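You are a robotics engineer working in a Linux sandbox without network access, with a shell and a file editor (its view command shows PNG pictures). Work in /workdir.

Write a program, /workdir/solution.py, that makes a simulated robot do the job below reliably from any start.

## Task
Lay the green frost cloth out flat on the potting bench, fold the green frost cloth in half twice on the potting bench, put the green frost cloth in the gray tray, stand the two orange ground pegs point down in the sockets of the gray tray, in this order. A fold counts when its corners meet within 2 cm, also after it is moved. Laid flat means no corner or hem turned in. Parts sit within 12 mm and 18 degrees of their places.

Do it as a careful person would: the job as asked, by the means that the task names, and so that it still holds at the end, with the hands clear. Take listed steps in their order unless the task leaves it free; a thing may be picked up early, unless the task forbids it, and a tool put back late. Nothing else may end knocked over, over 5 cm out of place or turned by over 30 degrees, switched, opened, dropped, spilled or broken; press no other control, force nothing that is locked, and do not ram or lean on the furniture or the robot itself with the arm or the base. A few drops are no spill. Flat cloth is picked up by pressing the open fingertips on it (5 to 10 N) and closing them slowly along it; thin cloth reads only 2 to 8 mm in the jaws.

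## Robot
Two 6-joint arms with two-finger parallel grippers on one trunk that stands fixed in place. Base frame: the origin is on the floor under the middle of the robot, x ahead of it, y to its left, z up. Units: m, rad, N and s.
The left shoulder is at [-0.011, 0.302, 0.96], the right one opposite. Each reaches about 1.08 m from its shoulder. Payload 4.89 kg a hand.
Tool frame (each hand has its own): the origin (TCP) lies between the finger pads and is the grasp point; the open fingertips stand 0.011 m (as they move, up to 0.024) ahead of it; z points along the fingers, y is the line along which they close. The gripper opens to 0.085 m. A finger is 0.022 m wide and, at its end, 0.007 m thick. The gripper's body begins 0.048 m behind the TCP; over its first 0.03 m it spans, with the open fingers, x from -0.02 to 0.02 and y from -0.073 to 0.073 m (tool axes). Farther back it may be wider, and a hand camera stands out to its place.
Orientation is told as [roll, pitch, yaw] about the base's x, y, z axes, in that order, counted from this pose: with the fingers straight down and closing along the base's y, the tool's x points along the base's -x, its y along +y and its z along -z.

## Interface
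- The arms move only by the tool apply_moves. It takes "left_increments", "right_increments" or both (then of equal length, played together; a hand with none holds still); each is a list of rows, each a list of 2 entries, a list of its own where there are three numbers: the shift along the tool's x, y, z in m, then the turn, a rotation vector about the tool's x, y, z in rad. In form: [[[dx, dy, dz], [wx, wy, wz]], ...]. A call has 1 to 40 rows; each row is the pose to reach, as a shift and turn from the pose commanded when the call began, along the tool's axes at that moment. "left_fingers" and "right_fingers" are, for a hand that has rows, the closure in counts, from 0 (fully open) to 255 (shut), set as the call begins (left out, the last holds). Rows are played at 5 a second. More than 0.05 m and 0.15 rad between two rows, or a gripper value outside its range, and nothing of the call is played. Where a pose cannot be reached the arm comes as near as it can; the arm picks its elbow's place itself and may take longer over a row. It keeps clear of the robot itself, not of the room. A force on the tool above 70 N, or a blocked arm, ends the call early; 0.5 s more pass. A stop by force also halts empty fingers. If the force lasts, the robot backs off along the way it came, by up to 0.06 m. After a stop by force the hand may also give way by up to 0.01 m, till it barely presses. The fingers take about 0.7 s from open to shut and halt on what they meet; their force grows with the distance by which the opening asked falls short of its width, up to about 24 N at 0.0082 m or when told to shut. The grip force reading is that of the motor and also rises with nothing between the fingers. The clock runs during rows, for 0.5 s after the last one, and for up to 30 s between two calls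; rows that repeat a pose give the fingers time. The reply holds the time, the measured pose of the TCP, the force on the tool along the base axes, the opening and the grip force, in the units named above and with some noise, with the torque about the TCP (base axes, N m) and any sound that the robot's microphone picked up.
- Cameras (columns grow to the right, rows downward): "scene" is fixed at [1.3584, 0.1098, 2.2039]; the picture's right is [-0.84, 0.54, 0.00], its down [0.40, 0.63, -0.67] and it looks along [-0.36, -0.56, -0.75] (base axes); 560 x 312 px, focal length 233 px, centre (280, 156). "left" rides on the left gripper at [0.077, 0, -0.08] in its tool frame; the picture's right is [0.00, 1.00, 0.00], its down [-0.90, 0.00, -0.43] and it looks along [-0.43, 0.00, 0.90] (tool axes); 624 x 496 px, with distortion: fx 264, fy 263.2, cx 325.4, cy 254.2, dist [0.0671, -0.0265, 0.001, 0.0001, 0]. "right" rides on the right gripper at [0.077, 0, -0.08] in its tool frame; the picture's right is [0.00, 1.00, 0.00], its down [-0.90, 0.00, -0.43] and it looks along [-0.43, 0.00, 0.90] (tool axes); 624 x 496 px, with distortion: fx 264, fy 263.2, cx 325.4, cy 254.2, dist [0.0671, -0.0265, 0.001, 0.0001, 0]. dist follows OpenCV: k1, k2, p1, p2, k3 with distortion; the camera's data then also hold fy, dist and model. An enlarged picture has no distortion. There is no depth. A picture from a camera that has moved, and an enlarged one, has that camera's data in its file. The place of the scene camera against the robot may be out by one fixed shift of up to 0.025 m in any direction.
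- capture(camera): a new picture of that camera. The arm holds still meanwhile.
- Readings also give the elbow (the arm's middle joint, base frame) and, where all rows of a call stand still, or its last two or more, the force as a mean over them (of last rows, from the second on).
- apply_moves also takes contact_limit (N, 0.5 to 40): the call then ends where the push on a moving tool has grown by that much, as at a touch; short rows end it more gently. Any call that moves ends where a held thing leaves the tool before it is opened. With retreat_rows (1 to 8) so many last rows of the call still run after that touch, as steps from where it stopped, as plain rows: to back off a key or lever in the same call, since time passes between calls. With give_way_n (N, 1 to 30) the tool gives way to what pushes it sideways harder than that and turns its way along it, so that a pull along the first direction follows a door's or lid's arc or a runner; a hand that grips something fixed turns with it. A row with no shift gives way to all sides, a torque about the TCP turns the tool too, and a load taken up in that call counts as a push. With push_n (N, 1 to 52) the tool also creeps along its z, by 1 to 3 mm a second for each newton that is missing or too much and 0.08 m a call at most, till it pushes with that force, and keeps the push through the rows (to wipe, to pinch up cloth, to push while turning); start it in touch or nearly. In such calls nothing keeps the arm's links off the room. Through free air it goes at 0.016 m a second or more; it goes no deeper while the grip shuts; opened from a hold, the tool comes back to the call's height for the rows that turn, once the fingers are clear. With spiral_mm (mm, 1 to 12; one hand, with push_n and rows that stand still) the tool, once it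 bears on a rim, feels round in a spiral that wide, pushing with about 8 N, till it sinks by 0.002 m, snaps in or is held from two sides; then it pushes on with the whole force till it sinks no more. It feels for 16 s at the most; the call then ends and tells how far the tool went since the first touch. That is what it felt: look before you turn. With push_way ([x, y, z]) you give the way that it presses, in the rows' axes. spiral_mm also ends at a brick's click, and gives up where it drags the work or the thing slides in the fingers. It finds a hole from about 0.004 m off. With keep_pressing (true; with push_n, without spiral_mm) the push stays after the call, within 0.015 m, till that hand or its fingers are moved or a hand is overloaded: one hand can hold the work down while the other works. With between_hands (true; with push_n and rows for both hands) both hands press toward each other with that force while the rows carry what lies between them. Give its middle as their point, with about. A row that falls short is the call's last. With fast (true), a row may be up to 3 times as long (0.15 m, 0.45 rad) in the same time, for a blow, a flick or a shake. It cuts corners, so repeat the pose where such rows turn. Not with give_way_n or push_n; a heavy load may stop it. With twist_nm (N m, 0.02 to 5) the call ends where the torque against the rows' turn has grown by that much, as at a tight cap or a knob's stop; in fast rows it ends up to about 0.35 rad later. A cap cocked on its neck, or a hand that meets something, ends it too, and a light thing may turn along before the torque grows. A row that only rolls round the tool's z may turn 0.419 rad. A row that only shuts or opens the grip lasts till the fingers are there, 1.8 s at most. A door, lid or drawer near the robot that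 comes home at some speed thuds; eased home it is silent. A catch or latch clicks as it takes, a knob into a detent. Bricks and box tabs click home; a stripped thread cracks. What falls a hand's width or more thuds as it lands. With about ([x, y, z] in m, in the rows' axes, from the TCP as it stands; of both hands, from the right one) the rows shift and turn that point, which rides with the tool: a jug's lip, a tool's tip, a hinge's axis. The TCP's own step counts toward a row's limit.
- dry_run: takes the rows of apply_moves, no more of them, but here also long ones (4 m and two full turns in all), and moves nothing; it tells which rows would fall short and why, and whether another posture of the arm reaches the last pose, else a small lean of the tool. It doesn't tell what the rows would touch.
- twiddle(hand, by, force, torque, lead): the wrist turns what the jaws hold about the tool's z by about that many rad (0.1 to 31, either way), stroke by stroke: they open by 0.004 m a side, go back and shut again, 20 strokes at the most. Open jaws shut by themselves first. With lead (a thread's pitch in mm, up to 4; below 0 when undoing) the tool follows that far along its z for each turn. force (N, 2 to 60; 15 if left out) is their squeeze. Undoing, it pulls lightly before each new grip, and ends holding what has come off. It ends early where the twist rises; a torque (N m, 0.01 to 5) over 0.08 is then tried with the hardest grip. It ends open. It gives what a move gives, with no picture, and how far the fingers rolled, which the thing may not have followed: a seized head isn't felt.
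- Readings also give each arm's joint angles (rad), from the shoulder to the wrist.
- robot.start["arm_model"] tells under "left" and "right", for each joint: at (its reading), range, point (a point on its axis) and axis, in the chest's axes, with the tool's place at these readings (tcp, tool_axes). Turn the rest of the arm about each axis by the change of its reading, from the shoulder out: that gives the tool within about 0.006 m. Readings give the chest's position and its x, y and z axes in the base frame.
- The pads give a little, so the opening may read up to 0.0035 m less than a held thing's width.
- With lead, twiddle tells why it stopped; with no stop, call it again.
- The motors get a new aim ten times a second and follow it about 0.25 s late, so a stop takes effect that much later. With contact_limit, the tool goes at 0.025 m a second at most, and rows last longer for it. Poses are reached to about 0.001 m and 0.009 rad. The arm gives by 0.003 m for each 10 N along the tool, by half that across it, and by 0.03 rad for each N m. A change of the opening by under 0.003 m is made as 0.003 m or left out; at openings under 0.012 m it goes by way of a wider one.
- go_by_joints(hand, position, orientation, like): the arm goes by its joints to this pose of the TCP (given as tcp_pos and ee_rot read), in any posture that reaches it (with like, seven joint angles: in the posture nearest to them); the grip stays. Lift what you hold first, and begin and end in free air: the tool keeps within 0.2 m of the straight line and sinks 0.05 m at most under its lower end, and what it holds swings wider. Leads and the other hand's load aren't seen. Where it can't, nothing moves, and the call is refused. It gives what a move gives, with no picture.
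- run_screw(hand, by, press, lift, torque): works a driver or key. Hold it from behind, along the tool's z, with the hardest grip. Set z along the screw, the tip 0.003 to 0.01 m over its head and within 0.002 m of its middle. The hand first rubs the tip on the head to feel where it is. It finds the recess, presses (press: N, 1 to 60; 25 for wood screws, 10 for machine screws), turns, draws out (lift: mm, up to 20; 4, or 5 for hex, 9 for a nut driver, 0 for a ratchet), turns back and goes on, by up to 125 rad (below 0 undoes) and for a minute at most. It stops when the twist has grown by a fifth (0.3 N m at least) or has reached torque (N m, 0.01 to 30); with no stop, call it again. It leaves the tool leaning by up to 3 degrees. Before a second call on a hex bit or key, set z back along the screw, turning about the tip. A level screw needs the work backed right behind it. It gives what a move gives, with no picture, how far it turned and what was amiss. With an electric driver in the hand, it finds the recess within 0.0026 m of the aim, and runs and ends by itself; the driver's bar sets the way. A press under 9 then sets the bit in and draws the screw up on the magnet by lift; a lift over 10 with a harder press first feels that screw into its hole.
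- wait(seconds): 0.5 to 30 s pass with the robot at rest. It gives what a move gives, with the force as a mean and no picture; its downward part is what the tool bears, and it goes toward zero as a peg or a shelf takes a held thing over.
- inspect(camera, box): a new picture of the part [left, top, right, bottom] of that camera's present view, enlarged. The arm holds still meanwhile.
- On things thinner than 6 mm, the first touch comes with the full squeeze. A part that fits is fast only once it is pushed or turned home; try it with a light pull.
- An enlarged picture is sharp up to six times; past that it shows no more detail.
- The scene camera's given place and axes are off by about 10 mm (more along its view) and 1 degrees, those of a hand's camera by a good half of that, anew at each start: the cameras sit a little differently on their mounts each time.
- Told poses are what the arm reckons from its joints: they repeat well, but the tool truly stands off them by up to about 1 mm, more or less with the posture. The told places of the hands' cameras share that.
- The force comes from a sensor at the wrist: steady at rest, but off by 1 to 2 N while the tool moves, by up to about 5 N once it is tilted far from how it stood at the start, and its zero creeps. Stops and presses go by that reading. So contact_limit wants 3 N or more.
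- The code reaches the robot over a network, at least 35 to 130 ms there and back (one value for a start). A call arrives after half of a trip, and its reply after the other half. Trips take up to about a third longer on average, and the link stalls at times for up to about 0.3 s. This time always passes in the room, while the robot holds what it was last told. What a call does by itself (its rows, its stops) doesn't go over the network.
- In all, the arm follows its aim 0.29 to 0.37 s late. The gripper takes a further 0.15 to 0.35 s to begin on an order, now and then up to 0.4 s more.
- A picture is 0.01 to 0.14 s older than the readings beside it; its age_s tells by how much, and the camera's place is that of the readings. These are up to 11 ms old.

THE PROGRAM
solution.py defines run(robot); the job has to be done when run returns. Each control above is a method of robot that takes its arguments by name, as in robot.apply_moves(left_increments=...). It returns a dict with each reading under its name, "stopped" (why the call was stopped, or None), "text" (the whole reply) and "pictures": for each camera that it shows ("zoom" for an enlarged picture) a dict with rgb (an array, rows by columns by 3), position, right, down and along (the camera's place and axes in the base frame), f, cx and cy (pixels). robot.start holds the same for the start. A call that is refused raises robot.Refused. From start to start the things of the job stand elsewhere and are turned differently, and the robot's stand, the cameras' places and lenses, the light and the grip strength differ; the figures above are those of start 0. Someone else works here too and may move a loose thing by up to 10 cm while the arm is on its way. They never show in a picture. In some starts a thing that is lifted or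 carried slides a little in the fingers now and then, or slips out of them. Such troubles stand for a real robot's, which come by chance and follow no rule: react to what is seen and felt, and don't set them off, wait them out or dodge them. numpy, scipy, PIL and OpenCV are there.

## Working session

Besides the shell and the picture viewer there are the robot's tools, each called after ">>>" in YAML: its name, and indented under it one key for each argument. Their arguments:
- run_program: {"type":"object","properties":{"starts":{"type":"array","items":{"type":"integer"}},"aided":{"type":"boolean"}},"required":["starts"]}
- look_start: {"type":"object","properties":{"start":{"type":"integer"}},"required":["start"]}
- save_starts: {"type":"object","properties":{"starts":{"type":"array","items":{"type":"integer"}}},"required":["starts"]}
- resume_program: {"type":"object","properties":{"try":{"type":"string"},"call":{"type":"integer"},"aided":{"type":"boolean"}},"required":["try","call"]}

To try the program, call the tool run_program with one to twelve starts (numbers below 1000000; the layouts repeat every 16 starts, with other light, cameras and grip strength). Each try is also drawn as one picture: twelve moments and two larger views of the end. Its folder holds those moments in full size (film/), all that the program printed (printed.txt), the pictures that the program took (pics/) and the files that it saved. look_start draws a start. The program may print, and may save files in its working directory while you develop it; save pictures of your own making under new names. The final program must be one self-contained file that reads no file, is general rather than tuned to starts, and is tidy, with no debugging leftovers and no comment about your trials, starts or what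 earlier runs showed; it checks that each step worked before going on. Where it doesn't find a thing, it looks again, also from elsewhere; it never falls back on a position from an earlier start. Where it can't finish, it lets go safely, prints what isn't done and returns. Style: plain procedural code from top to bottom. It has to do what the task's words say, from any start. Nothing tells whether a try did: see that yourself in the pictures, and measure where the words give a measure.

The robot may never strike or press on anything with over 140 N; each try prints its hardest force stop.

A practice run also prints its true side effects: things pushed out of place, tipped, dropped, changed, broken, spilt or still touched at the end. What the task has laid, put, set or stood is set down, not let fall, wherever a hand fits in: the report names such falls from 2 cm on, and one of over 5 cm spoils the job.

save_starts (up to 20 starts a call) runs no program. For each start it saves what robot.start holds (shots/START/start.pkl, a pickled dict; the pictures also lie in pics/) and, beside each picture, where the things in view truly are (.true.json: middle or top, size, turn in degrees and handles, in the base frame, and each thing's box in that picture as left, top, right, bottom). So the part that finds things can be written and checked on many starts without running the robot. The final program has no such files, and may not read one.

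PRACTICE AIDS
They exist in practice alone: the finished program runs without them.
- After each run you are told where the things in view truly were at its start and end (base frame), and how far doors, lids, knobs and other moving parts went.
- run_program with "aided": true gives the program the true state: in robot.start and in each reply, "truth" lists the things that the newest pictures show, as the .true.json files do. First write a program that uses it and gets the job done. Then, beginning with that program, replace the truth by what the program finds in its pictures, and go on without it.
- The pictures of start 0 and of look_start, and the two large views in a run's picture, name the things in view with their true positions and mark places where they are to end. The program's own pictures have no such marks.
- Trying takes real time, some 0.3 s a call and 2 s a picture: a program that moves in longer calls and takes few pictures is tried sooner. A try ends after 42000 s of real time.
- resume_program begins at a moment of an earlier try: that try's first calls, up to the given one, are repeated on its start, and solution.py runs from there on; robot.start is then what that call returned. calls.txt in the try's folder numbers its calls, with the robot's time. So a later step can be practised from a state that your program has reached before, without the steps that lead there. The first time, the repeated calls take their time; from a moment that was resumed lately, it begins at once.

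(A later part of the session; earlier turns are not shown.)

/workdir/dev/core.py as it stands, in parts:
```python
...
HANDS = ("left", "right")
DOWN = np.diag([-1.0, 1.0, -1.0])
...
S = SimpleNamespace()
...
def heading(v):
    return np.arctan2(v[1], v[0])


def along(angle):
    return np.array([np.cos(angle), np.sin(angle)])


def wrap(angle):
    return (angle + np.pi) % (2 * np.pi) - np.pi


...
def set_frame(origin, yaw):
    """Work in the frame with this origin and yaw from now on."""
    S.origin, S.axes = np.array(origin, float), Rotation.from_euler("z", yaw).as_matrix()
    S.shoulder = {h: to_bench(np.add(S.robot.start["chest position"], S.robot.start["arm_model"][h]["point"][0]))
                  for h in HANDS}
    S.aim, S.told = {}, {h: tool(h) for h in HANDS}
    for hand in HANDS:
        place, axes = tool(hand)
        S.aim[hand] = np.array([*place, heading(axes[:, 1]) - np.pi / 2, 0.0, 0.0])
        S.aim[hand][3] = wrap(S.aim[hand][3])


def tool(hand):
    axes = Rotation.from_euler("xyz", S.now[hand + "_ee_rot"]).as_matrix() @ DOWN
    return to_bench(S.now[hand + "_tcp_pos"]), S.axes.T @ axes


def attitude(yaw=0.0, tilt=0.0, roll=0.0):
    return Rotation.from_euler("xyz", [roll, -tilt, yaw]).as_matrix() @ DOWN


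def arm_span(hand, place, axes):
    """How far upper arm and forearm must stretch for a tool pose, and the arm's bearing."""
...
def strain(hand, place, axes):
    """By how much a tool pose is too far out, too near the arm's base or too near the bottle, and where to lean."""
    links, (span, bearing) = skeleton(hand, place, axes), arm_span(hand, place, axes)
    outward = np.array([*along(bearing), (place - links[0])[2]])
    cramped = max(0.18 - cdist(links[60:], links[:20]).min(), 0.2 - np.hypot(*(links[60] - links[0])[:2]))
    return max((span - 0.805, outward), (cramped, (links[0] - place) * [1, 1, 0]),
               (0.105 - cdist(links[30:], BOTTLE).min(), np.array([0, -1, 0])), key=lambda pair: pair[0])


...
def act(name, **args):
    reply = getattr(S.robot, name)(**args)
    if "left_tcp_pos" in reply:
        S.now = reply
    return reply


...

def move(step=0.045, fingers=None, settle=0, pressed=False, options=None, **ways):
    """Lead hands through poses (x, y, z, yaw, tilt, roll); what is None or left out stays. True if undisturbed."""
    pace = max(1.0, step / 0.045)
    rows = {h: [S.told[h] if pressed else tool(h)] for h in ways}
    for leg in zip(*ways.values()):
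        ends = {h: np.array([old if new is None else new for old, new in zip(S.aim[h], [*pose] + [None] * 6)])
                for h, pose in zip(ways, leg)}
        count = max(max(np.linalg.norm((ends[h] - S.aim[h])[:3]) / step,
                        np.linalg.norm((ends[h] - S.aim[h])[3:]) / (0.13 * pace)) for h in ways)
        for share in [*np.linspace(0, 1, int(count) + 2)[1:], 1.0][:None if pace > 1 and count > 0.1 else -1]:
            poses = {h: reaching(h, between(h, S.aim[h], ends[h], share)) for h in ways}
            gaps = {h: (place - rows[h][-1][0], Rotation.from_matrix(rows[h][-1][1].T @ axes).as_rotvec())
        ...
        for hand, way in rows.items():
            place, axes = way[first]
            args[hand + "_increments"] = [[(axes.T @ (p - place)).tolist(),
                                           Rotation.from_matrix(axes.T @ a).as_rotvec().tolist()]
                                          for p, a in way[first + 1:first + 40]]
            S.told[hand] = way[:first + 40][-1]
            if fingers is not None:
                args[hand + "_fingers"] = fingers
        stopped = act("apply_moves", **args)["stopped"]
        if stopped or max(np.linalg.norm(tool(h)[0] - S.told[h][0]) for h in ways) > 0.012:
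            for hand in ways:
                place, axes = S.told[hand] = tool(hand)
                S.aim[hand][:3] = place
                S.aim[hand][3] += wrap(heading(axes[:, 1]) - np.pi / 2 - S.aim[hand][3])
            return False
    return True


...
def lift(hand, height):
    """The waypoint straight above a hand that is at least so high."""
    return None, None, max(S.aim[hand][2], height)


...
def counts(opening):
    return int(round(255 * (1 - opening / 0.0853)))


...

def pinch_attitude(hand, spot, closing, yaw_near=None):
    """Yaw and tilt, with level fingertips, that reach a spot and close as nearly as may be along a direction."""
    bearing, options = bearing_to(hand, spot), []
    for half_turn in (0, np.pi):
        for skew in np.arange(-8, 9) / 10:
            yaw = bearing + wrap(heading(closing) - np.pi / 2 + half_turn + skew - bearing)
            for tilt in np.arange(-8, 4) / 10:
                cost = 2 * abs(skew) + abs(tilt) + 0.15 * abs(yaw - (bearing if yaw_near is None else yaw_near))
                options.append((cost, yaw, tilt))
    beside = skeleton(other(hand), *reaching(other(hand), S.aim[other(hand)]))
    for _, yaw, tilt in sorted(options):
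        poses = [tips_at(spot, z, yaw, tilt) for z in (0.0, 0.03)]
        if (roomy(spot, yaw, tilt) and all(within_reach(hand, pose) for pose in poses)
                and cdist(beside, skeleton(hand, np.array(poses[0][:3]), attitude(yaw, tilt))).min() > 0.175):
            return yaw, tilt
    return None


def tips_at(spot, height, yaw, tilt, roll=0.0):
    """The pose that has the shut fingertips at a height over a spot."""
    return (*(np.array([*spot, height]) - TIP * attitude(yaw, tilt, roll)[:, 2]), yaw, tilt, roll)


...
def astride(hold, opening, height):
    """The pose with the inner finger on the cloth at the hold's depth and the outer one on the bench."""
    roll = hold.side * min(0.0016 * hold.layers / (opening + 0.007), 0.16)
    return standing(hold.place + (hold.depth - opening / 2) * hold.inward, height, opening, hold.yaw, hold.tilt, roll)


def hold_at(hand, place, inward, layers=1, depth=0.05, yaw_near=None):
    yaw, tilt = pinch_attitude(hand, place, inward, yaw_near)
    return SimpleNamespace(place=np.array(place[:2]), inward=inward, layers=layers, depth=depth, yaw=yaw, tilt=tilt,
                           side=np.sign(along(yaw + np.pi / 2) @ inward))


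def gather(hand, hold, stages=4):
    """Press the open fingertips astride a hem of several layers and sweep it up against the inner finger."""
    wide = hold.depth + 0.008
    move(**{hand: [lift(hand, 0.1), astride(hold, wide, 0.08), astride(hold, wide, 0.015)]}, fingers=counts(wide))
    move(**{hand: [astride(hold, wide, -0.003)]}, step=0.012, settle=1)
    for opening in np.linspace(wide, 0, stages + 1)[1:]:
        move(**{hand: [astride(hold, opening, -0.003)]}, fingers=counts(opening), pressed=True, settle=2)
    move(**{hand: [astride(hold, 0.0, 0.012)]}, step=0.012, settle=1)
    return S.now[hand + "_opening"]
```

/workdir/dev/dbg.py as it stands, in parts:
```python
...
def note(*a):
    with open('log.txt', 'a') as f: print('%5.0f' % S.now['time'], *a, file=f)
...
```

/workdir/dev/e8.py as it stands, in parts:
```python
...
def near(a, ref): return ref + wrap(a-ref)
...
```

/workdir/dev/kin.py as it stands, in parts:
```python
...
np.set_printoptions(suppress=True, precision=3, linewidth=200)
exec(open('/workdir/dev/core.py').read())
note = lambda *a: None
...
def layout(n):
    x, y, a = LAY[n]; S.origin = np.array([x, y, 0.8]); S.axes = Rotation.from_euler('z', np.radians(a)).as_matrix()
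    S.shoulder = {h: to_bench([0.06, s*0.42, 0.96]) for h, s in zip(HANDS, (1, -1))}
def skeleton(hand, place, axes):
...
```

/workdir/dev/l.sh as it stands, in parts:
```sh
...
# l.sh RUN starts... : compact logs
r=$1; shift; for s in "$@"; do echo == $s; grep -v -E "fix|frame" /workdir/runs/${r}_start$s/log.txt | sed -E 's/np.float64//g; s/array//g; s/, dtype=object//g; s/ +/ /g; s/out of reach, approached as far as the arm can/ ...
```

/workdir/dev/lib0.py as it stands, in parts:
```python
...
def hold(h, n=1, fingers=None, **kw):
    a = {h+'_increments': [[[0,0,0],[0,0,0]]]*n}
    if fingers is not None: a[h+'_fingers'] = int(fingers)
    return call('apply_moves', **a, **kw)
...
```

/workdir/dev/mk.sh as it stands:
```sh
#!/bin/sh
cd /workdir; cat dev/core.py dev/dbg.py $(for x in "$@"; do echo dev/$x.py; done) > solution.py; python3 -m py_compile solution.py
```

```bash
cd /workdir; grep -B1 -A1 "passed its" runs/053_start11/log.txt | cut -c1-160; head -c 1500 old/013_start7/log.txt; echo 0 > dev/exp.txt; python3 - <<'E'
s=open('/workdir/dev/core.py').read()
s=s.replace("""fingers=counts(opening), pressed=True, settle=2)
""","""fingers=counts(opening), pressed=True, settle=2)
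        D.f.append((round(S.now[hand + '_opening'] * 1000, 1), round(S.now[hand + '_force'][2])))
""")
s=s.replace("""    wide = hold.depth + 0.008
""","""    wide = hold.depth + 0.008; D.f = []
""")
s=s.replace("""step=0.012, settle=1)
    return S.now[hand + "_opening"]""","""step=0.012, settle=1)
    note('   gather', hand, D.f, S.now[hand + "_opening"], near(hand))
    return S.now[hand + "_opening"]""")
open('/workdir/dev/core.py','w').write(s)
E
dev/mk.sh flat x20
```

```text
  122    pinch right z 0.0218 F 1 6 0.0 k2 38
  129   STOP stopped in row 1 (right hand): the force on the tool passed its limit at 88 N (the readings are from after the
  129    pinch right z 0.0205 F 2 6 0.0 k2 25
   96 over open 0.68 [[-224,-573,1],[-237,-223,13],[111,-355,2],[217,-455,9]]
  108   STOP stopped in row 1 (right hand): the force on the tool passed its limit at 80 N (the readings are from after the
  108    z 0.0252 0.0249 [2. 4. 8. 0.]
  109 (0.022, 0.031, 0, 8, 1) err [-0.2 -1.4] ang 1.35 open 0.0009 0.0009 Fz 1.5 tip [-25. -29. -62.]
  126   STOP stopped in row 1 (right hand): the force on the tool passed its limit at 98 N (the readings are from after the
  128    z 0.0251 0.0250 [2. 5. 4. 2. 2. 4. 1. 0.]
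  129 (0.022, 0.031, 0, 8, 4) err [-0.3  0. ] ang 1.71 open 0.0 0.0 Fz 1.0 tip [-23. -36. -63.]
  143   STOP stopped in row 1 (right hand): the force on the tool passed its limit at 122 N (the readings are from after th
  143    z 0.0251 0.0247 [ 1. 10. 18.  2.]
  145 (0.022, 0.031, 0, 20, 1) err [-0.3 -0.3] ang 1.71 open 0.0009 0.0009 Fz 2.4 tip [-25. -38. -62.]
  159   STOP stopped in row 1 (right hand): the force on the tool passed its limit at 101 N (the readings are from after th
  159    z 0.0233 0.0230 [ 2.  8. -0.]
  160 (0.03, 0.045, 0, 10, 1) err [-1.  -0.4] ang 1.69 open 0.0024 0.0024 Fz 0.9 tip [-13.  -2. -41.]
  175   STOP stopped in row 3 (right hand): the force on the tool passed its limit at 82 N (the readings are from after the
  175    z 0.0239 0.0237 [1. 6. 8. 1.]
  176 (0.014, 0.036, 0.05, 8, 1) err [ 0.6 -0.6] ang 1.75 open 0.0015 0.0015 Fz 2.0 tip [ -1.   0. -22.]
  189   STOP stopped in row 3 (right hand): the force on the tool passed its limit 
```

>>> resume_program:
  try: "054_start11"
  call: 62
  aided: true

```text
start 11: the program ran to its end; ended at 132 s after 9 calls; force stops 0; side effects: frost cloth is still touched; picture: runs/058_start11/film.png
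truly, at the start (base frame, m): green frost cloth middle [0.374, -0.087, 0.828], its own corners [[0.309, 0.017, 0.801], [0.263, -0.108, 0.814], [0.476, -0.192, 0.801], [0.367, -0.023, 0.859]], 17% lying open; potting bench top [0.76, 0.46, 0.8], turned -90.0 degrees; gray tray top [0.514, 0.3, 0.817], turned -90.0 degrees; orange ground peg middle [0.287, 0.368, 0.82], turned 180.0 degrees; orange ground peg middle [0.287, 0.232, 0.82], turned 0.0 degrees; pouch top middle [0.819, 0.343, 0.927]; gray tray middle [0.501, 0.3, 0.838], turned -90.0 degrees; small spray bottle middle [0.57, -0.485, 0.912], turned 110.0 degrees; mycorrhizae pouch middle [0.759, 0.378, 0.854], turned -121.0 degrees; frost kit board middle [0.462, 0.3, 0.806], turned -90.0 degrees; ball of twine middle [0.612, 0.514, 0.835], turned -90.0 degrees; potting scoop middle [0.5, 0.57, 0.821], turned -80.0 degrees
truly, at the end (base frame, m): green frost cloth middle [0.471, -0.066, 0.803], its own corners [[0.503, 0.023, 0.802], [0.59, -0.226, 0.804], [0.328, -0.238, 0.815], [0.267, 0.096, 0.801]], 68% lying open; potting bench top [0.76, 0.46, 0.8], turned -90.0 degrees; gray tray top [0.514, 0.3, 0.817], turned -90.0 degrees; orange ground peg middle [0.287, 0.368, 0.82], turned 180.0 degrees; orange ground peg middle [0.287, 0.232, 0.82], turned 0.0 degrees; small spray bottle middle [0.57, -0.485, 0.912], turned 110.0 degrees
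```

```bash
cd /workdir; cat runs/058_start11/log.txt
```

```text
  122 corner [-218. -574.   -1.] [-0.2174 -0.5721] [0.64 0.77] 1.59
  132    gather right [(36.6, 6), (16.6, 4), (1.5, 2)] 0.0015 k2 22
  132 ('g', 0, 0.046, 3) open 0.0015 k2 [-2.  1. 22.]
```

```bash
cd /workdir; ls runs/058_start11/pics runs/057_start5/pics runs/056_start5/pics 2>&1 | tr '\n' ' '; python3 - <<'E'
import cv2,glob,numpy as np
ims=[]
for r in ('058_start11','057_start5','056_start5'):
    f=sorted(glob.glob('/workdir/runs/%s/pics/*.png'%r))
    if f:
        im=cv2.imread(f[-1]); print(f[-1], im.shape); ims.append(cv2.resize(im[270:400,260:390],None,fx=4,fy=4,interpolation=cv2.INTER_CUBIC))
cv2.imwrite('/workdir/dev/m.png',np.hstack(ims))
E
```

```text
runs/056_start5/pics: 027_zoom.json 027_zoom.png 028_left.json 028_left.png 029_zoom.json 029_zoom.png 036_left.json 036_left.png 039_zoom.json 039_zoom.png 045_left.json 045_left.png 049_zoom.json 049_zoom.png 056_left.json 056_left.png  runs/057_start5/pics: 028_zoom.json 028_zoom.png 029_left.json 029_left.png 030_zoom.json 030_zoom.png 036_left.json 036_left.png 039_zoom.json 039_zoom.png 045_left.json 045_left.png  runs/058_start11/pics: 080_zoom.json 080_zoom.png 081_right.json 081_right.png 082_zoom.json 082_zoom.png 090_right.json 090_right.png /workdir/runs/058_start11/pics/090_right.png (496, 624, 3)
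/workdir/runs/057_start5/pics/045_left.png (496, 624, 3)
/workdir/runs/056_start5/pics/056_left.png (496, 624, 3)
```

View /workdir/dev/m.png

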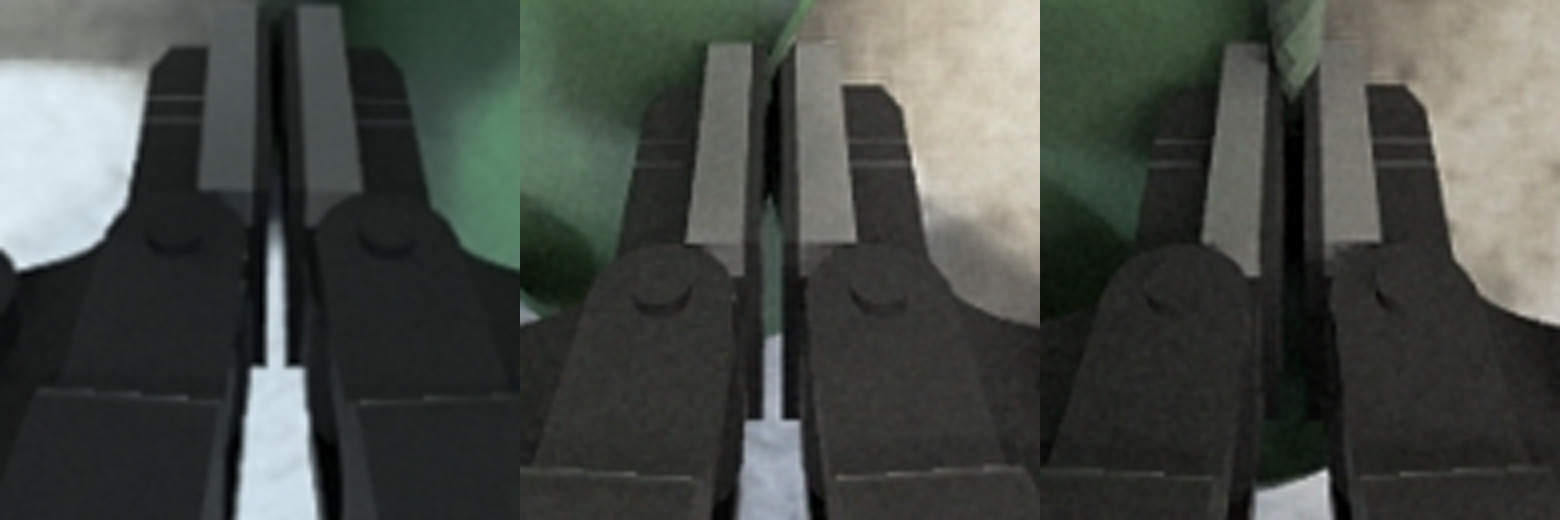

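```bash
cd /workdir
grep -h -B1 -A1 SHORT runs/054_start{1,9,11}/log.txt | sed -E 's/np.float64//g; s/array//g; s/ +/ /g' | cut -c1-330 | head -30; cat dev/mock.py | head -90
```

```text
 189 pinch left z 0.0237 F 2 4 0.0023 k2 26
 191 SHORT {'left': (([-0.21, -0.39, 0.07]), ([-0.2036716 , -0.39444529, 0.09335402, 0.84410734, 0. , -0.23253955])), 'right': (([ 0. , -0.58, 0.13]), ([-0.00122877, -0.57441138, 0.094 , 0.84410734, 0. , 0. ]))} ['left hand out of reach, approached as far as the arm can: row 8 (row 8: the arm would meet the other arm; short by 0
 192 SHORT {'left': (([-0.21, -0.39, 0.07]), ([-0.17 , -0.20677045, 0.49554495, 0. , 0. , -0.35 ])), 'right': (([ 0. , -0.58, 0.14]), ([-0.17 , -0.48033983, 0.497 , 0. , 0. , 0. ]))} ['left hand out of reach, approached as far as the arm can: row 1 (row 1: the arm would meet the other arm; short by 0.021 m and 0.122 rad)', 'righ
 195 SHORT {'left': (([-0.21, -0.39, 0.07]), ([None, None, (0.1747)], dtype=object))} ['left hand out of reach, approached as far as the arm can: row 1 (row 1: the arm would meet the other arm; short by 0.017 m and 0.122 rad)']
 197 SHORT {'left': (([-0.21, -0.39, 0.07]), ([-0.45 , 0.5131737, 0.36 , 0. , 0. , 0. ]))} ['left hand out of reach, approached as far as the arm can: row 1 (row 1: the arm would meet the other arm; short by 0.062 m and 0.244 rad)']
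 198 SHORT {'left': (([-0.21, -0.39, 0.07]), ([-0.45 , 0.5131737, 0.36 , 0. , 0. , 0. ]))} ['left hand out of reach, approached as far as the arm can: row 1 (row 1: the arm would meet the other arm; short by 0.062 m and 0.244 rad)']
 199 SHORT {'right': (([ 0. , -0.58, 0.14]), ([-0.3097 , -0.21465]))} ['right hand out of reach, approached as far as the arm can: row 1 (row 1: the arm would meet the other arm; short by 0.037 m and 0.0 rad)']
 200 SHORT {'right': (([ 0. , -0.58, 0.14]), ([ 0.04676, -0.37338, 0.24 ]))} ['right hand out of reach, approached as far as the arm can: row 1 (row 1: the arm would meet the other arm; short by 0.027 m and 0.0 rad)']
 203 tail (([-0.107, -0.291]), (-0.8)) k0 17
--
 217 area 0.567 hems 1 [([-18, -632], -0.5), ([-227, -184], 0.9), ([-222, -632], -1.4)]
 224 SHORT {'right': (([-0.21, -0.62, 0.03]), ([-0.21378646, -0.62195681, 0.00894122, -0.77996992, 0. , 0.07 ]))} ["right hand out of reach, approached as far as the arm can: row 2 (row 2: the arm would meet the robot's body; short by 0.006 m and 0.0 rad)"]
 227 pinch right z 0.0243 F 1 0 0.0019 k1 24
--
 222 area 0.938 hems 2 [([144, -638], 1.1), ([103, -188], -0.4), ([-231, -193], 1.3)]
 232 SHORT {'right': (([-0.22, -0.63, 0.03]), ([-0.2192191 , -0.63289327, 0.00894122, -0.71622764, 0. , 0.07 ]))} ["right hand out of reach, approached as far as the arm can: row 2 (row 2: the arm would meet the robot's body; short by 0.007 m and 0.035 rad)"]
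 235 pinch right z 0.0305 F 0 0 0.0004 k1 34
 241 SHORT {'right': (([-0.21, -0.63, 0.03]), ([-0.21404953, -0.62722965, 0.00894122, -0.68173518, 0. , 0.07 ]))} ["right hand out of reach, approached as far as the arm can: row 2 (row 2: the arm would meet the robot's body; short by 0.013 m and 0.0 rad)"]
 244 pinch right z 0.0317 F 0 0 0.0 k1 51
 251 SHORT {'right': (([-0.21, -0.62, 0.03]), ([-0.20873431, -0.62030928, 0.00894122, -0.67961141, 0. , 0.07 ]))} ["right hand out of reach, approached as far as the arm can: row 3 (row 3: the arm would meet the robot's body; short by 0.009 m and 0.0 rad)"]
 254 pinch right z 0.0258 F 0 0 0.0011 k1 31
--
 259 area 0.936 hems 2 [([144, -638], 0.7), ([104, -188], -0.2), ([-231, -193], 1.3)]
 268 SHORT {'right': (([-0.21, -0.62, 0.03]), ([-0.20788268, -0.62313139, 0.00894122, -0.78539816, 0. , 0.07 ]))} ["right hand out of reach, approached as far as the arm can: row 2 (row 2: the arm would meet the robot's body; short by 0.009 m and 0.0 rad)"]
 271 pinch right z 0.0264 F -0 -0 0.0019 k1 27
import sys, inspect, time
exec(open('/workdir/dev/kin.py').read().split("def skeleton")[0])
for f in 'flat fold pegs'.split(): exec(open('/workdir/dev/%s.py' % f).read())
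shown = scene = pairs = spread_of = keep = lambda *a, **k: None
look = lambda *a: None
near = lambda h: ''
G = SimpleNamespace(poly=None, pose={}, spans=[], bad={}, polys=[])
def setnow():
    for h in HANDS:
        p, a = G.pose[h]
        S.now[h+'_tcp_pos'] = S.origin + S.axes @ p; S.now[h+'_ee_rot'] = Rotation.from_matrix(S.axes @ a @ DOWN).as_euler('xyz')
def flag(kind, v):
    st = [f.function for f in inspect.stack(0)[2:8] if f.function not in ('move', 'act', 'check', 'carry', '<module>', 'flag', 'rise', 'grip')][:2]
    k = (kind, '<'.join(st))
    if v > 0 and v > G.bad.get(k, (0,))[0]: G.bad[k] = (round(float(v), 3), [G.pose[h][0].round(2).tolist() for h in HANDS])
def check():
    sk = {h: skeleton(h, *G.pose[h]) for h in HANDS}
    flag('arms', 0.18 - cdist(*sk.values()).min())
    for h in HANDS:
        p, a = G.pose[h]; flag('strain ' + h, strain(h, p, a)[0] - 0.003)
        b = arm_span(h, p, a)[1]; side = np.array([*along(b+np.pi/2), 0]); ax = unit(np.cross(a[:, 2], side))
        flag('j5 ' + h, abs(a[:, 2] @ side) - 0.97)
        j6 = np.arctan2(a[:, 1] @ ax, a[:, 1] @ np.cross(ax, a[:, 2]))
        flag('j6 ' + h, abs(j6) - 2.95)
        body = np.vstack([sk[h][20:70], [p - t*a[:, 2] for t in (0.05, 0.1, 0.15)], p + a @ [0.077, 0, -0.08]])
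        flag('bottle ' + h, 0.1 - cdist(body, [[0.056, -0.785, z] for z in (0.05, 0.1, 0.15, 0.19)]).min())
        flag('spout ' + h, 0.08 - cdist(body, [[0.23, -0.76, 0.26], [0.3, -0.7, 0.2]]).min())
        over = (body[:, 1] > -0.165) & (body[:, 1] < 0.165) & (np.abs(body[:, 0]) < 0.2)
        if over.any(): flag('tray ' + h, 0.095 - body[over, 2].min())
        flag('low ' + h, 0.04 - body[:, 2].min())
def act(name, **args):
    S.now['stopped'] = None
    if name == 'apply_moves':
        start = dict(G.pose); hs = [h for h in HANDS if h+'_increments' in args]; n = len(args[hs[0]+'_increments'])
        for h in hs:
            if h+'_fingers' in args: S.now[h+'_opening'] = max(0.002, 0.0853*(1-args[h+'_fingers']/255))
        for i in range(n):
            for h in hs:
                d, w = args[h+'_increments'][i]; p, a = start[h]; new = p + a @ d, a @ Rotation.from_rotvec(w).as_matrix()
                k = 3 if args.get('fast') else 1; assert np.linalg.norm(new[0]-G.pose[h][0]) < 0.0501*k and Rotation.from_matrix(G.pose[h][1].T @ new[1]).magnitude() < 0.1501*k
                G.pose[h] = new
            check(); S.now['time'] += 0.2
            T = {h: G.pose[h][0] + TIP*G.pose[h][1][:, 2] for h in HANDS}
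            if 'contact_limit' in args and (T[hs[0]][2] < 0 or (len(hs) == 2 and np.linalg.norm(T['left']-T['right']) > G.spans[0])):
                S.now['stopped'] = 'touch'
                if len(hs) == 2: G.spans.pop(0)
                break
        S.now['time'] += 0.7; setnow()
    return S.now
def zoom(hand, middle, half, height=0.002, cell=0.001):
    ticks = np.arange(-half, half, cell); x, y = np.meshgrid(middle[0]+ticks, middle[1]+ticks)
    rgb = np.full((*x.shape, 3), 180, np.uint8); c = np.array(middle[:2]) - half
    if G.polys and half > 0.3: G.poly = G.polys.pop(0)
    if half == 0.16 and G.pulls: G.pulls -= 1; cv2.fillPoly(rgb, [((np.array(rect(-0.3, -0.15, -0.22, -0.3))-c)/cell).round().astype(np.int32)], (60, 120, 70))
    cv2.fillPoly(rgb, [((np.array(G.poly)-c)/cell).round().astype(np.int32)], (60, 120, 70))
    return SimpleNamespace(rgb=rgb, shown=np.ones(x.shape, bool), corner=c, cell=cell, x=x, y=y)
def rect(x0, x1, y0, y1): return [(x0, y0), (x0, y1), (x1, y1), (x1, y0)]
def find_tray():
    move(left=[eye_pose("left", (-0.2, 0, 0.32), 0.0, 0.0)], fingers=0); return SimpleNamespace(middle=np.zeros(2), yaw=0.0)
def begin(n):
    layout(n); G.bad = {}
    S.now = {'time': 0, **{h+k: v for h in HANDS for k, v in (('_opening', 0.085), ('_force', [0, 0, 0]))}}
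    G.pose = {h: reaching(h, np.array(parked(h))) for h in HANDS}; setnow()
    S.aim = {h: np.array(parked(h)) for h in HANDS}; S.told = dict(G.pose)
    S.mount = {h: (np.array([0.077, 0, -0.08]), None) for h in HANDS}
def report(n, *a):
    print(n, 't %.0f' % S.now['time'], *a)
    for k, v in G.bad.items(): print('    ', *k, *v)
if __name__ == '__main__':
  for n in map(int, sys.argv[1:]):
    begin(n); r = []
    G.poly = rect(-0.2, -0.05, -0.3, -0.55); r.append(pick_corner('right', corners_of(overview())[0]))
    G.poly = [(-0.235, -0.25), (-0.19, -0.35), (-0.1, -0.35), (-0.12, -0.23)]; G.pulls = 4; r.append(take_tail())
    S.turn = {h: np.pi/2 for h in HANDS}; G.spans = [0.55, 0.34]
    G.polys = [[(-0.264, -0.21), (-0.264, -0.73), (-0.06, -0.39)]]; spread(PLUMB, 0.6); clear_hands()
    G.poly = rect(-0.22, 0.1, -0.21, -0.58); r.append(take_hem(near_hem(overview()))); sl = 0.0
    xt = min(farthest('left', SIDE-0.02, LONG, 1.6), farthest('right', SIDE, 0.0, 0.2) + 0.045, 0.1) - 0.045; r.append(round(xt, 2))
    G.spans = [0.355, 0.435]; G.polys = [rect(-0.264, xt, -0.21, -0.58)]; spread(sl, 0.4); r.append(dict(S.turn)); clear_hands()
    G.poly = rect(-0.22, 0.1, -0.19, -0.64); take_hem(near_hem(overview())); G.spans = [0.435]; spread(sl, 0.48); clear_hands()
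    e = min(FAR, farthest("left", SIDE, 0.01, 0.65))
    G.poly = rect(-0.264, min(e, 0.09), -0.19, -0.64); r.append(draw_up(overview()))
    G.poly = [(-0.264, -0.19), (-0.264, -0.64), (0.1, -0.64), (0.09, -0.19)]; r.append(draw_up(overview()))
    G.poly = rect(-0.23, 0.144, -0.19, -0.643); line = overview(); r.append(lies_flat(line)); G.spans = [0.435]; r.append(first_fold(line))
    G.poly = rect(-0.22, -0.035, -0.19, -0.643); second_fold(overview())
    G.poly = rect(-0.22, -0.035, -0.19, -0.42); into_tray(overview())
    park('right'); move(left=[(-0.2, -0.2, 0.3, 0, 0, 0)], fingers=255); clear_hands()
    report(n, r)
```

```bash
cd /workdir; cat dev/kin.py | head -30; cat > dev/t8.py <<'E'
exec(open('/workdir/dev/kin.py').read().split("def skeleton")[0])
np.set_printoptions(suppress=True, precision=3)
for n, pose in ((9,(-0.2138,-0.622,0.0243,-0.78,0,0.07)),(11,(-0.219,-0.633,0.0305,-0.716,0,0.07)),(11,(-0.214,-0.627,0.0317,-0.68,0,0.07)),(11,(-0.2087,-0.62,0.0258,-0.68,0,0.07)),(11,(-0.208,-0.623,0.0264,-0.785,0,0.07)),(11,(-0.207,-0.56,0.0184,-0.7,0,0.07))):
    layout(n); p=np.array(pose[:3]); a=attitude(*pose[3:]); L=skeleton('right',p,a)
    print(n, S.shoulder['right'], 'span %.3f'%arm_span('right',p,a)[0], 'strain %.3f'%strain('right',p,a)[0], [round(cdist(L[i:i+10],L[:20]).min(),3) for i in (30,40,50,60)], L[39], L[49], L[29], L[69])
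E
python3 dev/t8.py
```

```text
import sys, pickle, numpy as np
np.set_printoptions(suppress=True, precision=3, linewidth=200)
exec(open('/workdir/dev/core.py').read())
note = lambda *a: None
LAY = {0:(0.864,-0.05,0),1:(0.752,-0.399,-45),9:(0.823,-0.328,-45),2:(0.764,0.25,0),3:(0.814,0.2,0),7:(0.714,0.2,0),5:(0.914,0.2,0),8:(0.714,0.3,0),10:(0.714,0.35,0),11:(0.514,0.3,0),13:(0.814,0.15,0),14:(0.864,0.25,0),15:(0.664,0.25,0)}
def layout(n):
    x, y, a = LAY[n]; S.origin = np.array([x, y, 0.8]); S.axes = Rotation.from_euler('z', np.radians(a)).as_matrix()
    S.shoulder = {h: to_bench([0.06, s*0.42, 0.96]) for h, s in zip(HANDS, (1, -1))}
def skeleton(hand, place, axes):
    span, bearing = arm_span(hand, place, axes)
    side = np.array([*along(bearing + np.pi / 2), 0]); offset = (-0.134 if hand == 'left' else 0.134) * side
    base, centre = S.shoulder[hand], place - 0.242 * axes[:, 2]
    wrist = centre - 0.1 * unit(np.cross(axes[:, 2], side))
    way = unit(wrist - offset - base); run = min(0.425, (span**2 + 0.425**2 - 0.392**2) / (2*span))
    elbow = base + run*way + np.sqrt(0.425**2 - run**2) * np.cross(way, side)
    joints = np.array([base, base+offset, elbow+offset, elbow, wrist-offset, wrist, centre, place-0.06*axes[:, 2], place+axes@[0.06, 0, -0.08]])
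    return np.concatenate([np.linspace(a, b, 12) for a, b in zip(joints, joints[1:])])
def clearance(l, r, names=False):
    P = {h: np.array([*p, 0, 0, 0][:6], float) for h, p in zip(HANDS, (l, r))}
    a, b = (skeleton(h, P[h][:3], reaching(h, P[h])) for h in HANDS)
    d = np.linalg.norm(a[:, None] - b[None], axis=2); i, j = np.unravel_index(d.argmin(), d.shape)
    N = 'shoulder upper elbow fore w1 w2 tool cam'.split()
    return (round(d.min(), 3), N[i//12], N[j//12]) if names else d.min()
if __name__ == '__main__':
    h = np.pi/2
    for n, l, r, ok in [(1, (-0.28,-0.2,0.3,-h), (-0.27,-0.47,0.31,h), 0), (1, (-0.16,-0.24,0.33,-h), (-0.16,-0.69,0.33,h), 0), (1, (-0.21,-0.2,0.25,0), (-0.2,-0.67,0.26,0), 0),
        (1, (-0.2,-0.26,0.03,0.81,0.3), (0.058,-0.564,0.23,0.66), 0), (0, (-0.24,-0.31,0.1,-0.17,0.3), (0.03,-0.55,0.23,0.66), 0), (0, (-0.3,-0.2,0.045,-np.pi), (-0.11,-0.18,0.13,2.39), 0),
        (1, (-0.3,-0.2,0.045,0), (-0.3,-0.75,0.045,0), 1), (1, (-0.266,-0.2,0.17,0), (-0.266,-0.79,0.17,0), 1), (1, (-0.3,-0.2,0.045,0), (-0.1,-0.37,0.03,h), 1), (9, (-0.264,-0.2,0.23,-h), (-0.264,-0.61,0.23,h), 1),
        (1, (-0.21,-0.237,0.03,0.66,0.2), (0.058,-0.564,0.23,0.66), 1), (0, (-0.3,-0.2,0.15,0), (-0.3,-0.6,0.15,0), 1)]:
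        layout(n); print(n, 'ok' if ok else 'BLOCK', clearance(l, r, True))
9 [-0.474 -0.605  0.16 ] span 0.153 strain -0.012 [np.float64(0.134), np.float64(0.142), np.float64(0.142), np.float64(0.192)] [-0.388 -0.675  0.265] [-0.303 -0.571  0.265] [-0.59  -0.511  0.558] [-0.239 -0.604  0.094]
11 [-0.454 -0.72   0.16 ] span 0.144 strain 0.001 [np.float64(0.134), np.float64(0.133), np.float64(0.133), np.float64(0.179)] [-0.364 -0.746  0.269] [-0.326 -0.618  0.269] [-0.634 -0.667  0.541] [-0.245 -0.617  0.1  ]
11 [-0.454 -0.72   0.16 ] span 0.151 strain -0.007 [np.float64(0.134), np.float64(0.139), np.float64(0.139), np.float64(0.187)] [-0.355 -0.745  0.27 ] [-0.322 -0.615  0.27 ] [-0.623 -0.677  0.548] [-0.24  -0.612  0.102]
11 [-0.454 -0.72   0.16 ] span 0.152 strain -0.017 [np.float64(0.134), np.float64(0.141), np.float64(0.141), np.float64(0.197)] [-0.345 -0.743  0.264] [-0.317 -0.612  0.264] [-0.598 -0.689  0.559] [-0.235 -0.605  0.096]
11 [-0.454 -0.72   0.16 ] span 0.151 strain -0.018 [np.float64(0.134), np.float64(0.14), np.float64(0.14), np.float64(0.198)] [-0.347 -0.744  0.264] [-0.317 -0.613  0.264] [-0.6   -0.687  0.558] [-0.233 -0.605  0.096]
11 [-0.454 -0.72   0.16 ] span 0.172 strain -0.056 [np.float64(0.134), np.float64(0.16), np.float64(0.16), np.float64(0.236)] [-0.31  -0.712  0.255] [-0.318 -0.578  0.255] [-0.533 -0.724  0.578] [-0.233 -0.544  0.088]
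```

```bash
cd /workdir; python3 - <<'E'
import re
s=open('dev/core.py').read()
s=s.replace("""    cramped = max(0.18 - cdist(links[60:], links[:20]).min(), 0.2 - np.hypot(*(links[60] - links[0])[:2]))
""","""    cramped = max(0.18 - cdist(links[60:], links[:20]).min(), 0.2 - np.hypot(*(links[60] - links[0])[:2]), 0.161 - span)
""")
s=s.replace("""def move(step=0.045, fingers=None, settle=0, pressed=False, options=None, **ways):""","""def move(step=0.045, fingers=None, settle=0, pressed=False, options=None, returning=False, **ways):""")
s=s.replace("""    pace = max(1.0, step / 0.045)
    rows =""","""    pace, origin = max(1.0, step / 0.045), {h: [tuple(S.aim[h])] for h in ways}
    rows =""")
s=s.replace("""        stopped = act("apply_moves", **args)["stopped"]
        if stopped or max(np.linalg.norm(tool(h)[0] - S.told[h][0]) for h in ways) > 0.012:
            for hand in ways:
                place, axes = S.told[hand] = tool(hand)
                S.aim[hand][:3] = place
                S.aim[hand][3] += wrap(heading(axes[:, 1]) - np.pi / 2 - S.aim[hand][3])
            return False
""","""        reply = act("apply_moves", **args)
        if reply["stopped"] or max(np.linalg.norm(tool(h)[0] - S.told[h][0]) for h in ways) > 0.012:
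            for hand in ways:
                take_bearings(hand, S.aim[hand][3])
            if "other arm" in reply["text"] and not returning:
                move(returning=True, **origin)
            return False
""")
s=s.replace("""    S.aim, S.told = {}, {h: tool(h) for h in HANDS}
    for hand in HANDS:
        place, axes = tool(hand)
        S.aim[hand] = np.array([*place, heading(axes[:, 1]) - np.pi / 2, 0.0, 0.0])
        S.aim[hand][3] = wrap(S.aim[hand][3])
""","""    S.aim, S.told = {}, {}
    for hand in HANDS:
        take_bearings(hand, 0.0)


def take_bearings(hand, yaw_near):
    \"\"\"Make the pose that a hand has the one that it is meant to have.\"\"\"
    place, axes = S.told[hand] = tool(hand)
    roll, pitch, yaw = Rotation.from_matrix(axes @ DOWN).as_euler("xyz")
    S.aim[hand] = np.array([*place, yaw_near + wrap(yaw - yaw_near), -pitch, roll])
""")
# drop the quick pinch
s=re.sub(r'def pinch\(hand, spot.*?\n\n\n','',s,flags=re.S,count=1)
s=s.replace("""def hold_at(hand, place, inward, layers=1, depth=0.05, yaw_near=None):
    yaw, tilt = pinch_attitude(hand, place, inward, yaw_near)
    return SimpleNamespace(place=np.array(place[:2]), inward=inward, layers=layers, depth=depth, yaw=yaw, tilt=tilt,
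                           side=np.sign(along(yaw + np.pi / 2) @ inward))
""","""def hold_at(hand, place, inward, layers, depth, yaw_near=None):
    \"\"\"How a hand may gather so many layers at a place on the cloth's edge; None if it cannot.\"\"\"
    stance = pinch_attitude(hand, place + depth * inward, inward, yaw_near, place)
    return stance and SimpleNamespace(place=np.array(place[:2]), inward=inward, layers=layers, depth=depth, yaw=stance[0],
                                      tilt=stance[1], side=np.sign(along(stance[0] + np.pi / 2) @ inward))
""")
s=s.replace("""def pinch_attitude(hand, spot, closing, yaw_near=None):""","""def pinch_attitude(hand, spot, closing, yaw_near=None, start=None):""")
s=s.replace("""        poses = [tips_at(spot, z, yaw, tilt) for z in (0.0, 0.03)]
""","""        poses = [tips_at(spot, 0.0, yaw, tilt), tips_at(spot, 0.03, yaw, tilt),
                 tips_at(spot if start is None else (spot + start) / 2, 0.0, yaw, tilt)]
""")
a=s.index('def gather(')
s=s[:a]+'''def gather(hand, hold):
    """Press the open fingertips astride the cloth's edge and sweep it up against the inner finger; tells the opening."""
    wide = hold.depth + 0.008; D.f = []
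    move(**{hand: [lift(hand, 0.1), astride(hold, wide, 0.08), astride(hold, wide, 0.015)]}, fingers=counts(wide))
    move(**{hand: [astride(hold, wide, -0.003)]}, step=0.012, settle=1)
    for opening in np.linspace(wide, 0, 4 + (hold.layers > 1))[1:]:
        move(**{hand: [astride(hold, opening, -0.003)]}, fingers=counts(opening), pressed=True, settle=2)
        D.f.append(round(S.now[hand + '_force'][2]))
    move(**{hand: [astride(hold, 0.0, 0.012)]}, step=0.012, settle=1)
    note('   gather', hand, hold.depth, D.f, S.now[hand + "_opening"], near(hand))
    return S.now[hand + "_opening"]
'''
open('dev/core.py','w').write(s)
E
grep -n "pinch(" dev/*.py | grep -v -E "dev/(x|e|t|lib|flat_old|fold_old)"
```

```text
dev/flat.py:39:        if pinch(hand, corner.place + deep * corner.inward, *stance, 2 * deep + 0.01, roll):
dev/flat.py:321:    pinch("right", spot.place + 0.025 * spot.inward, *stance, 0.06, above=0.04)
```

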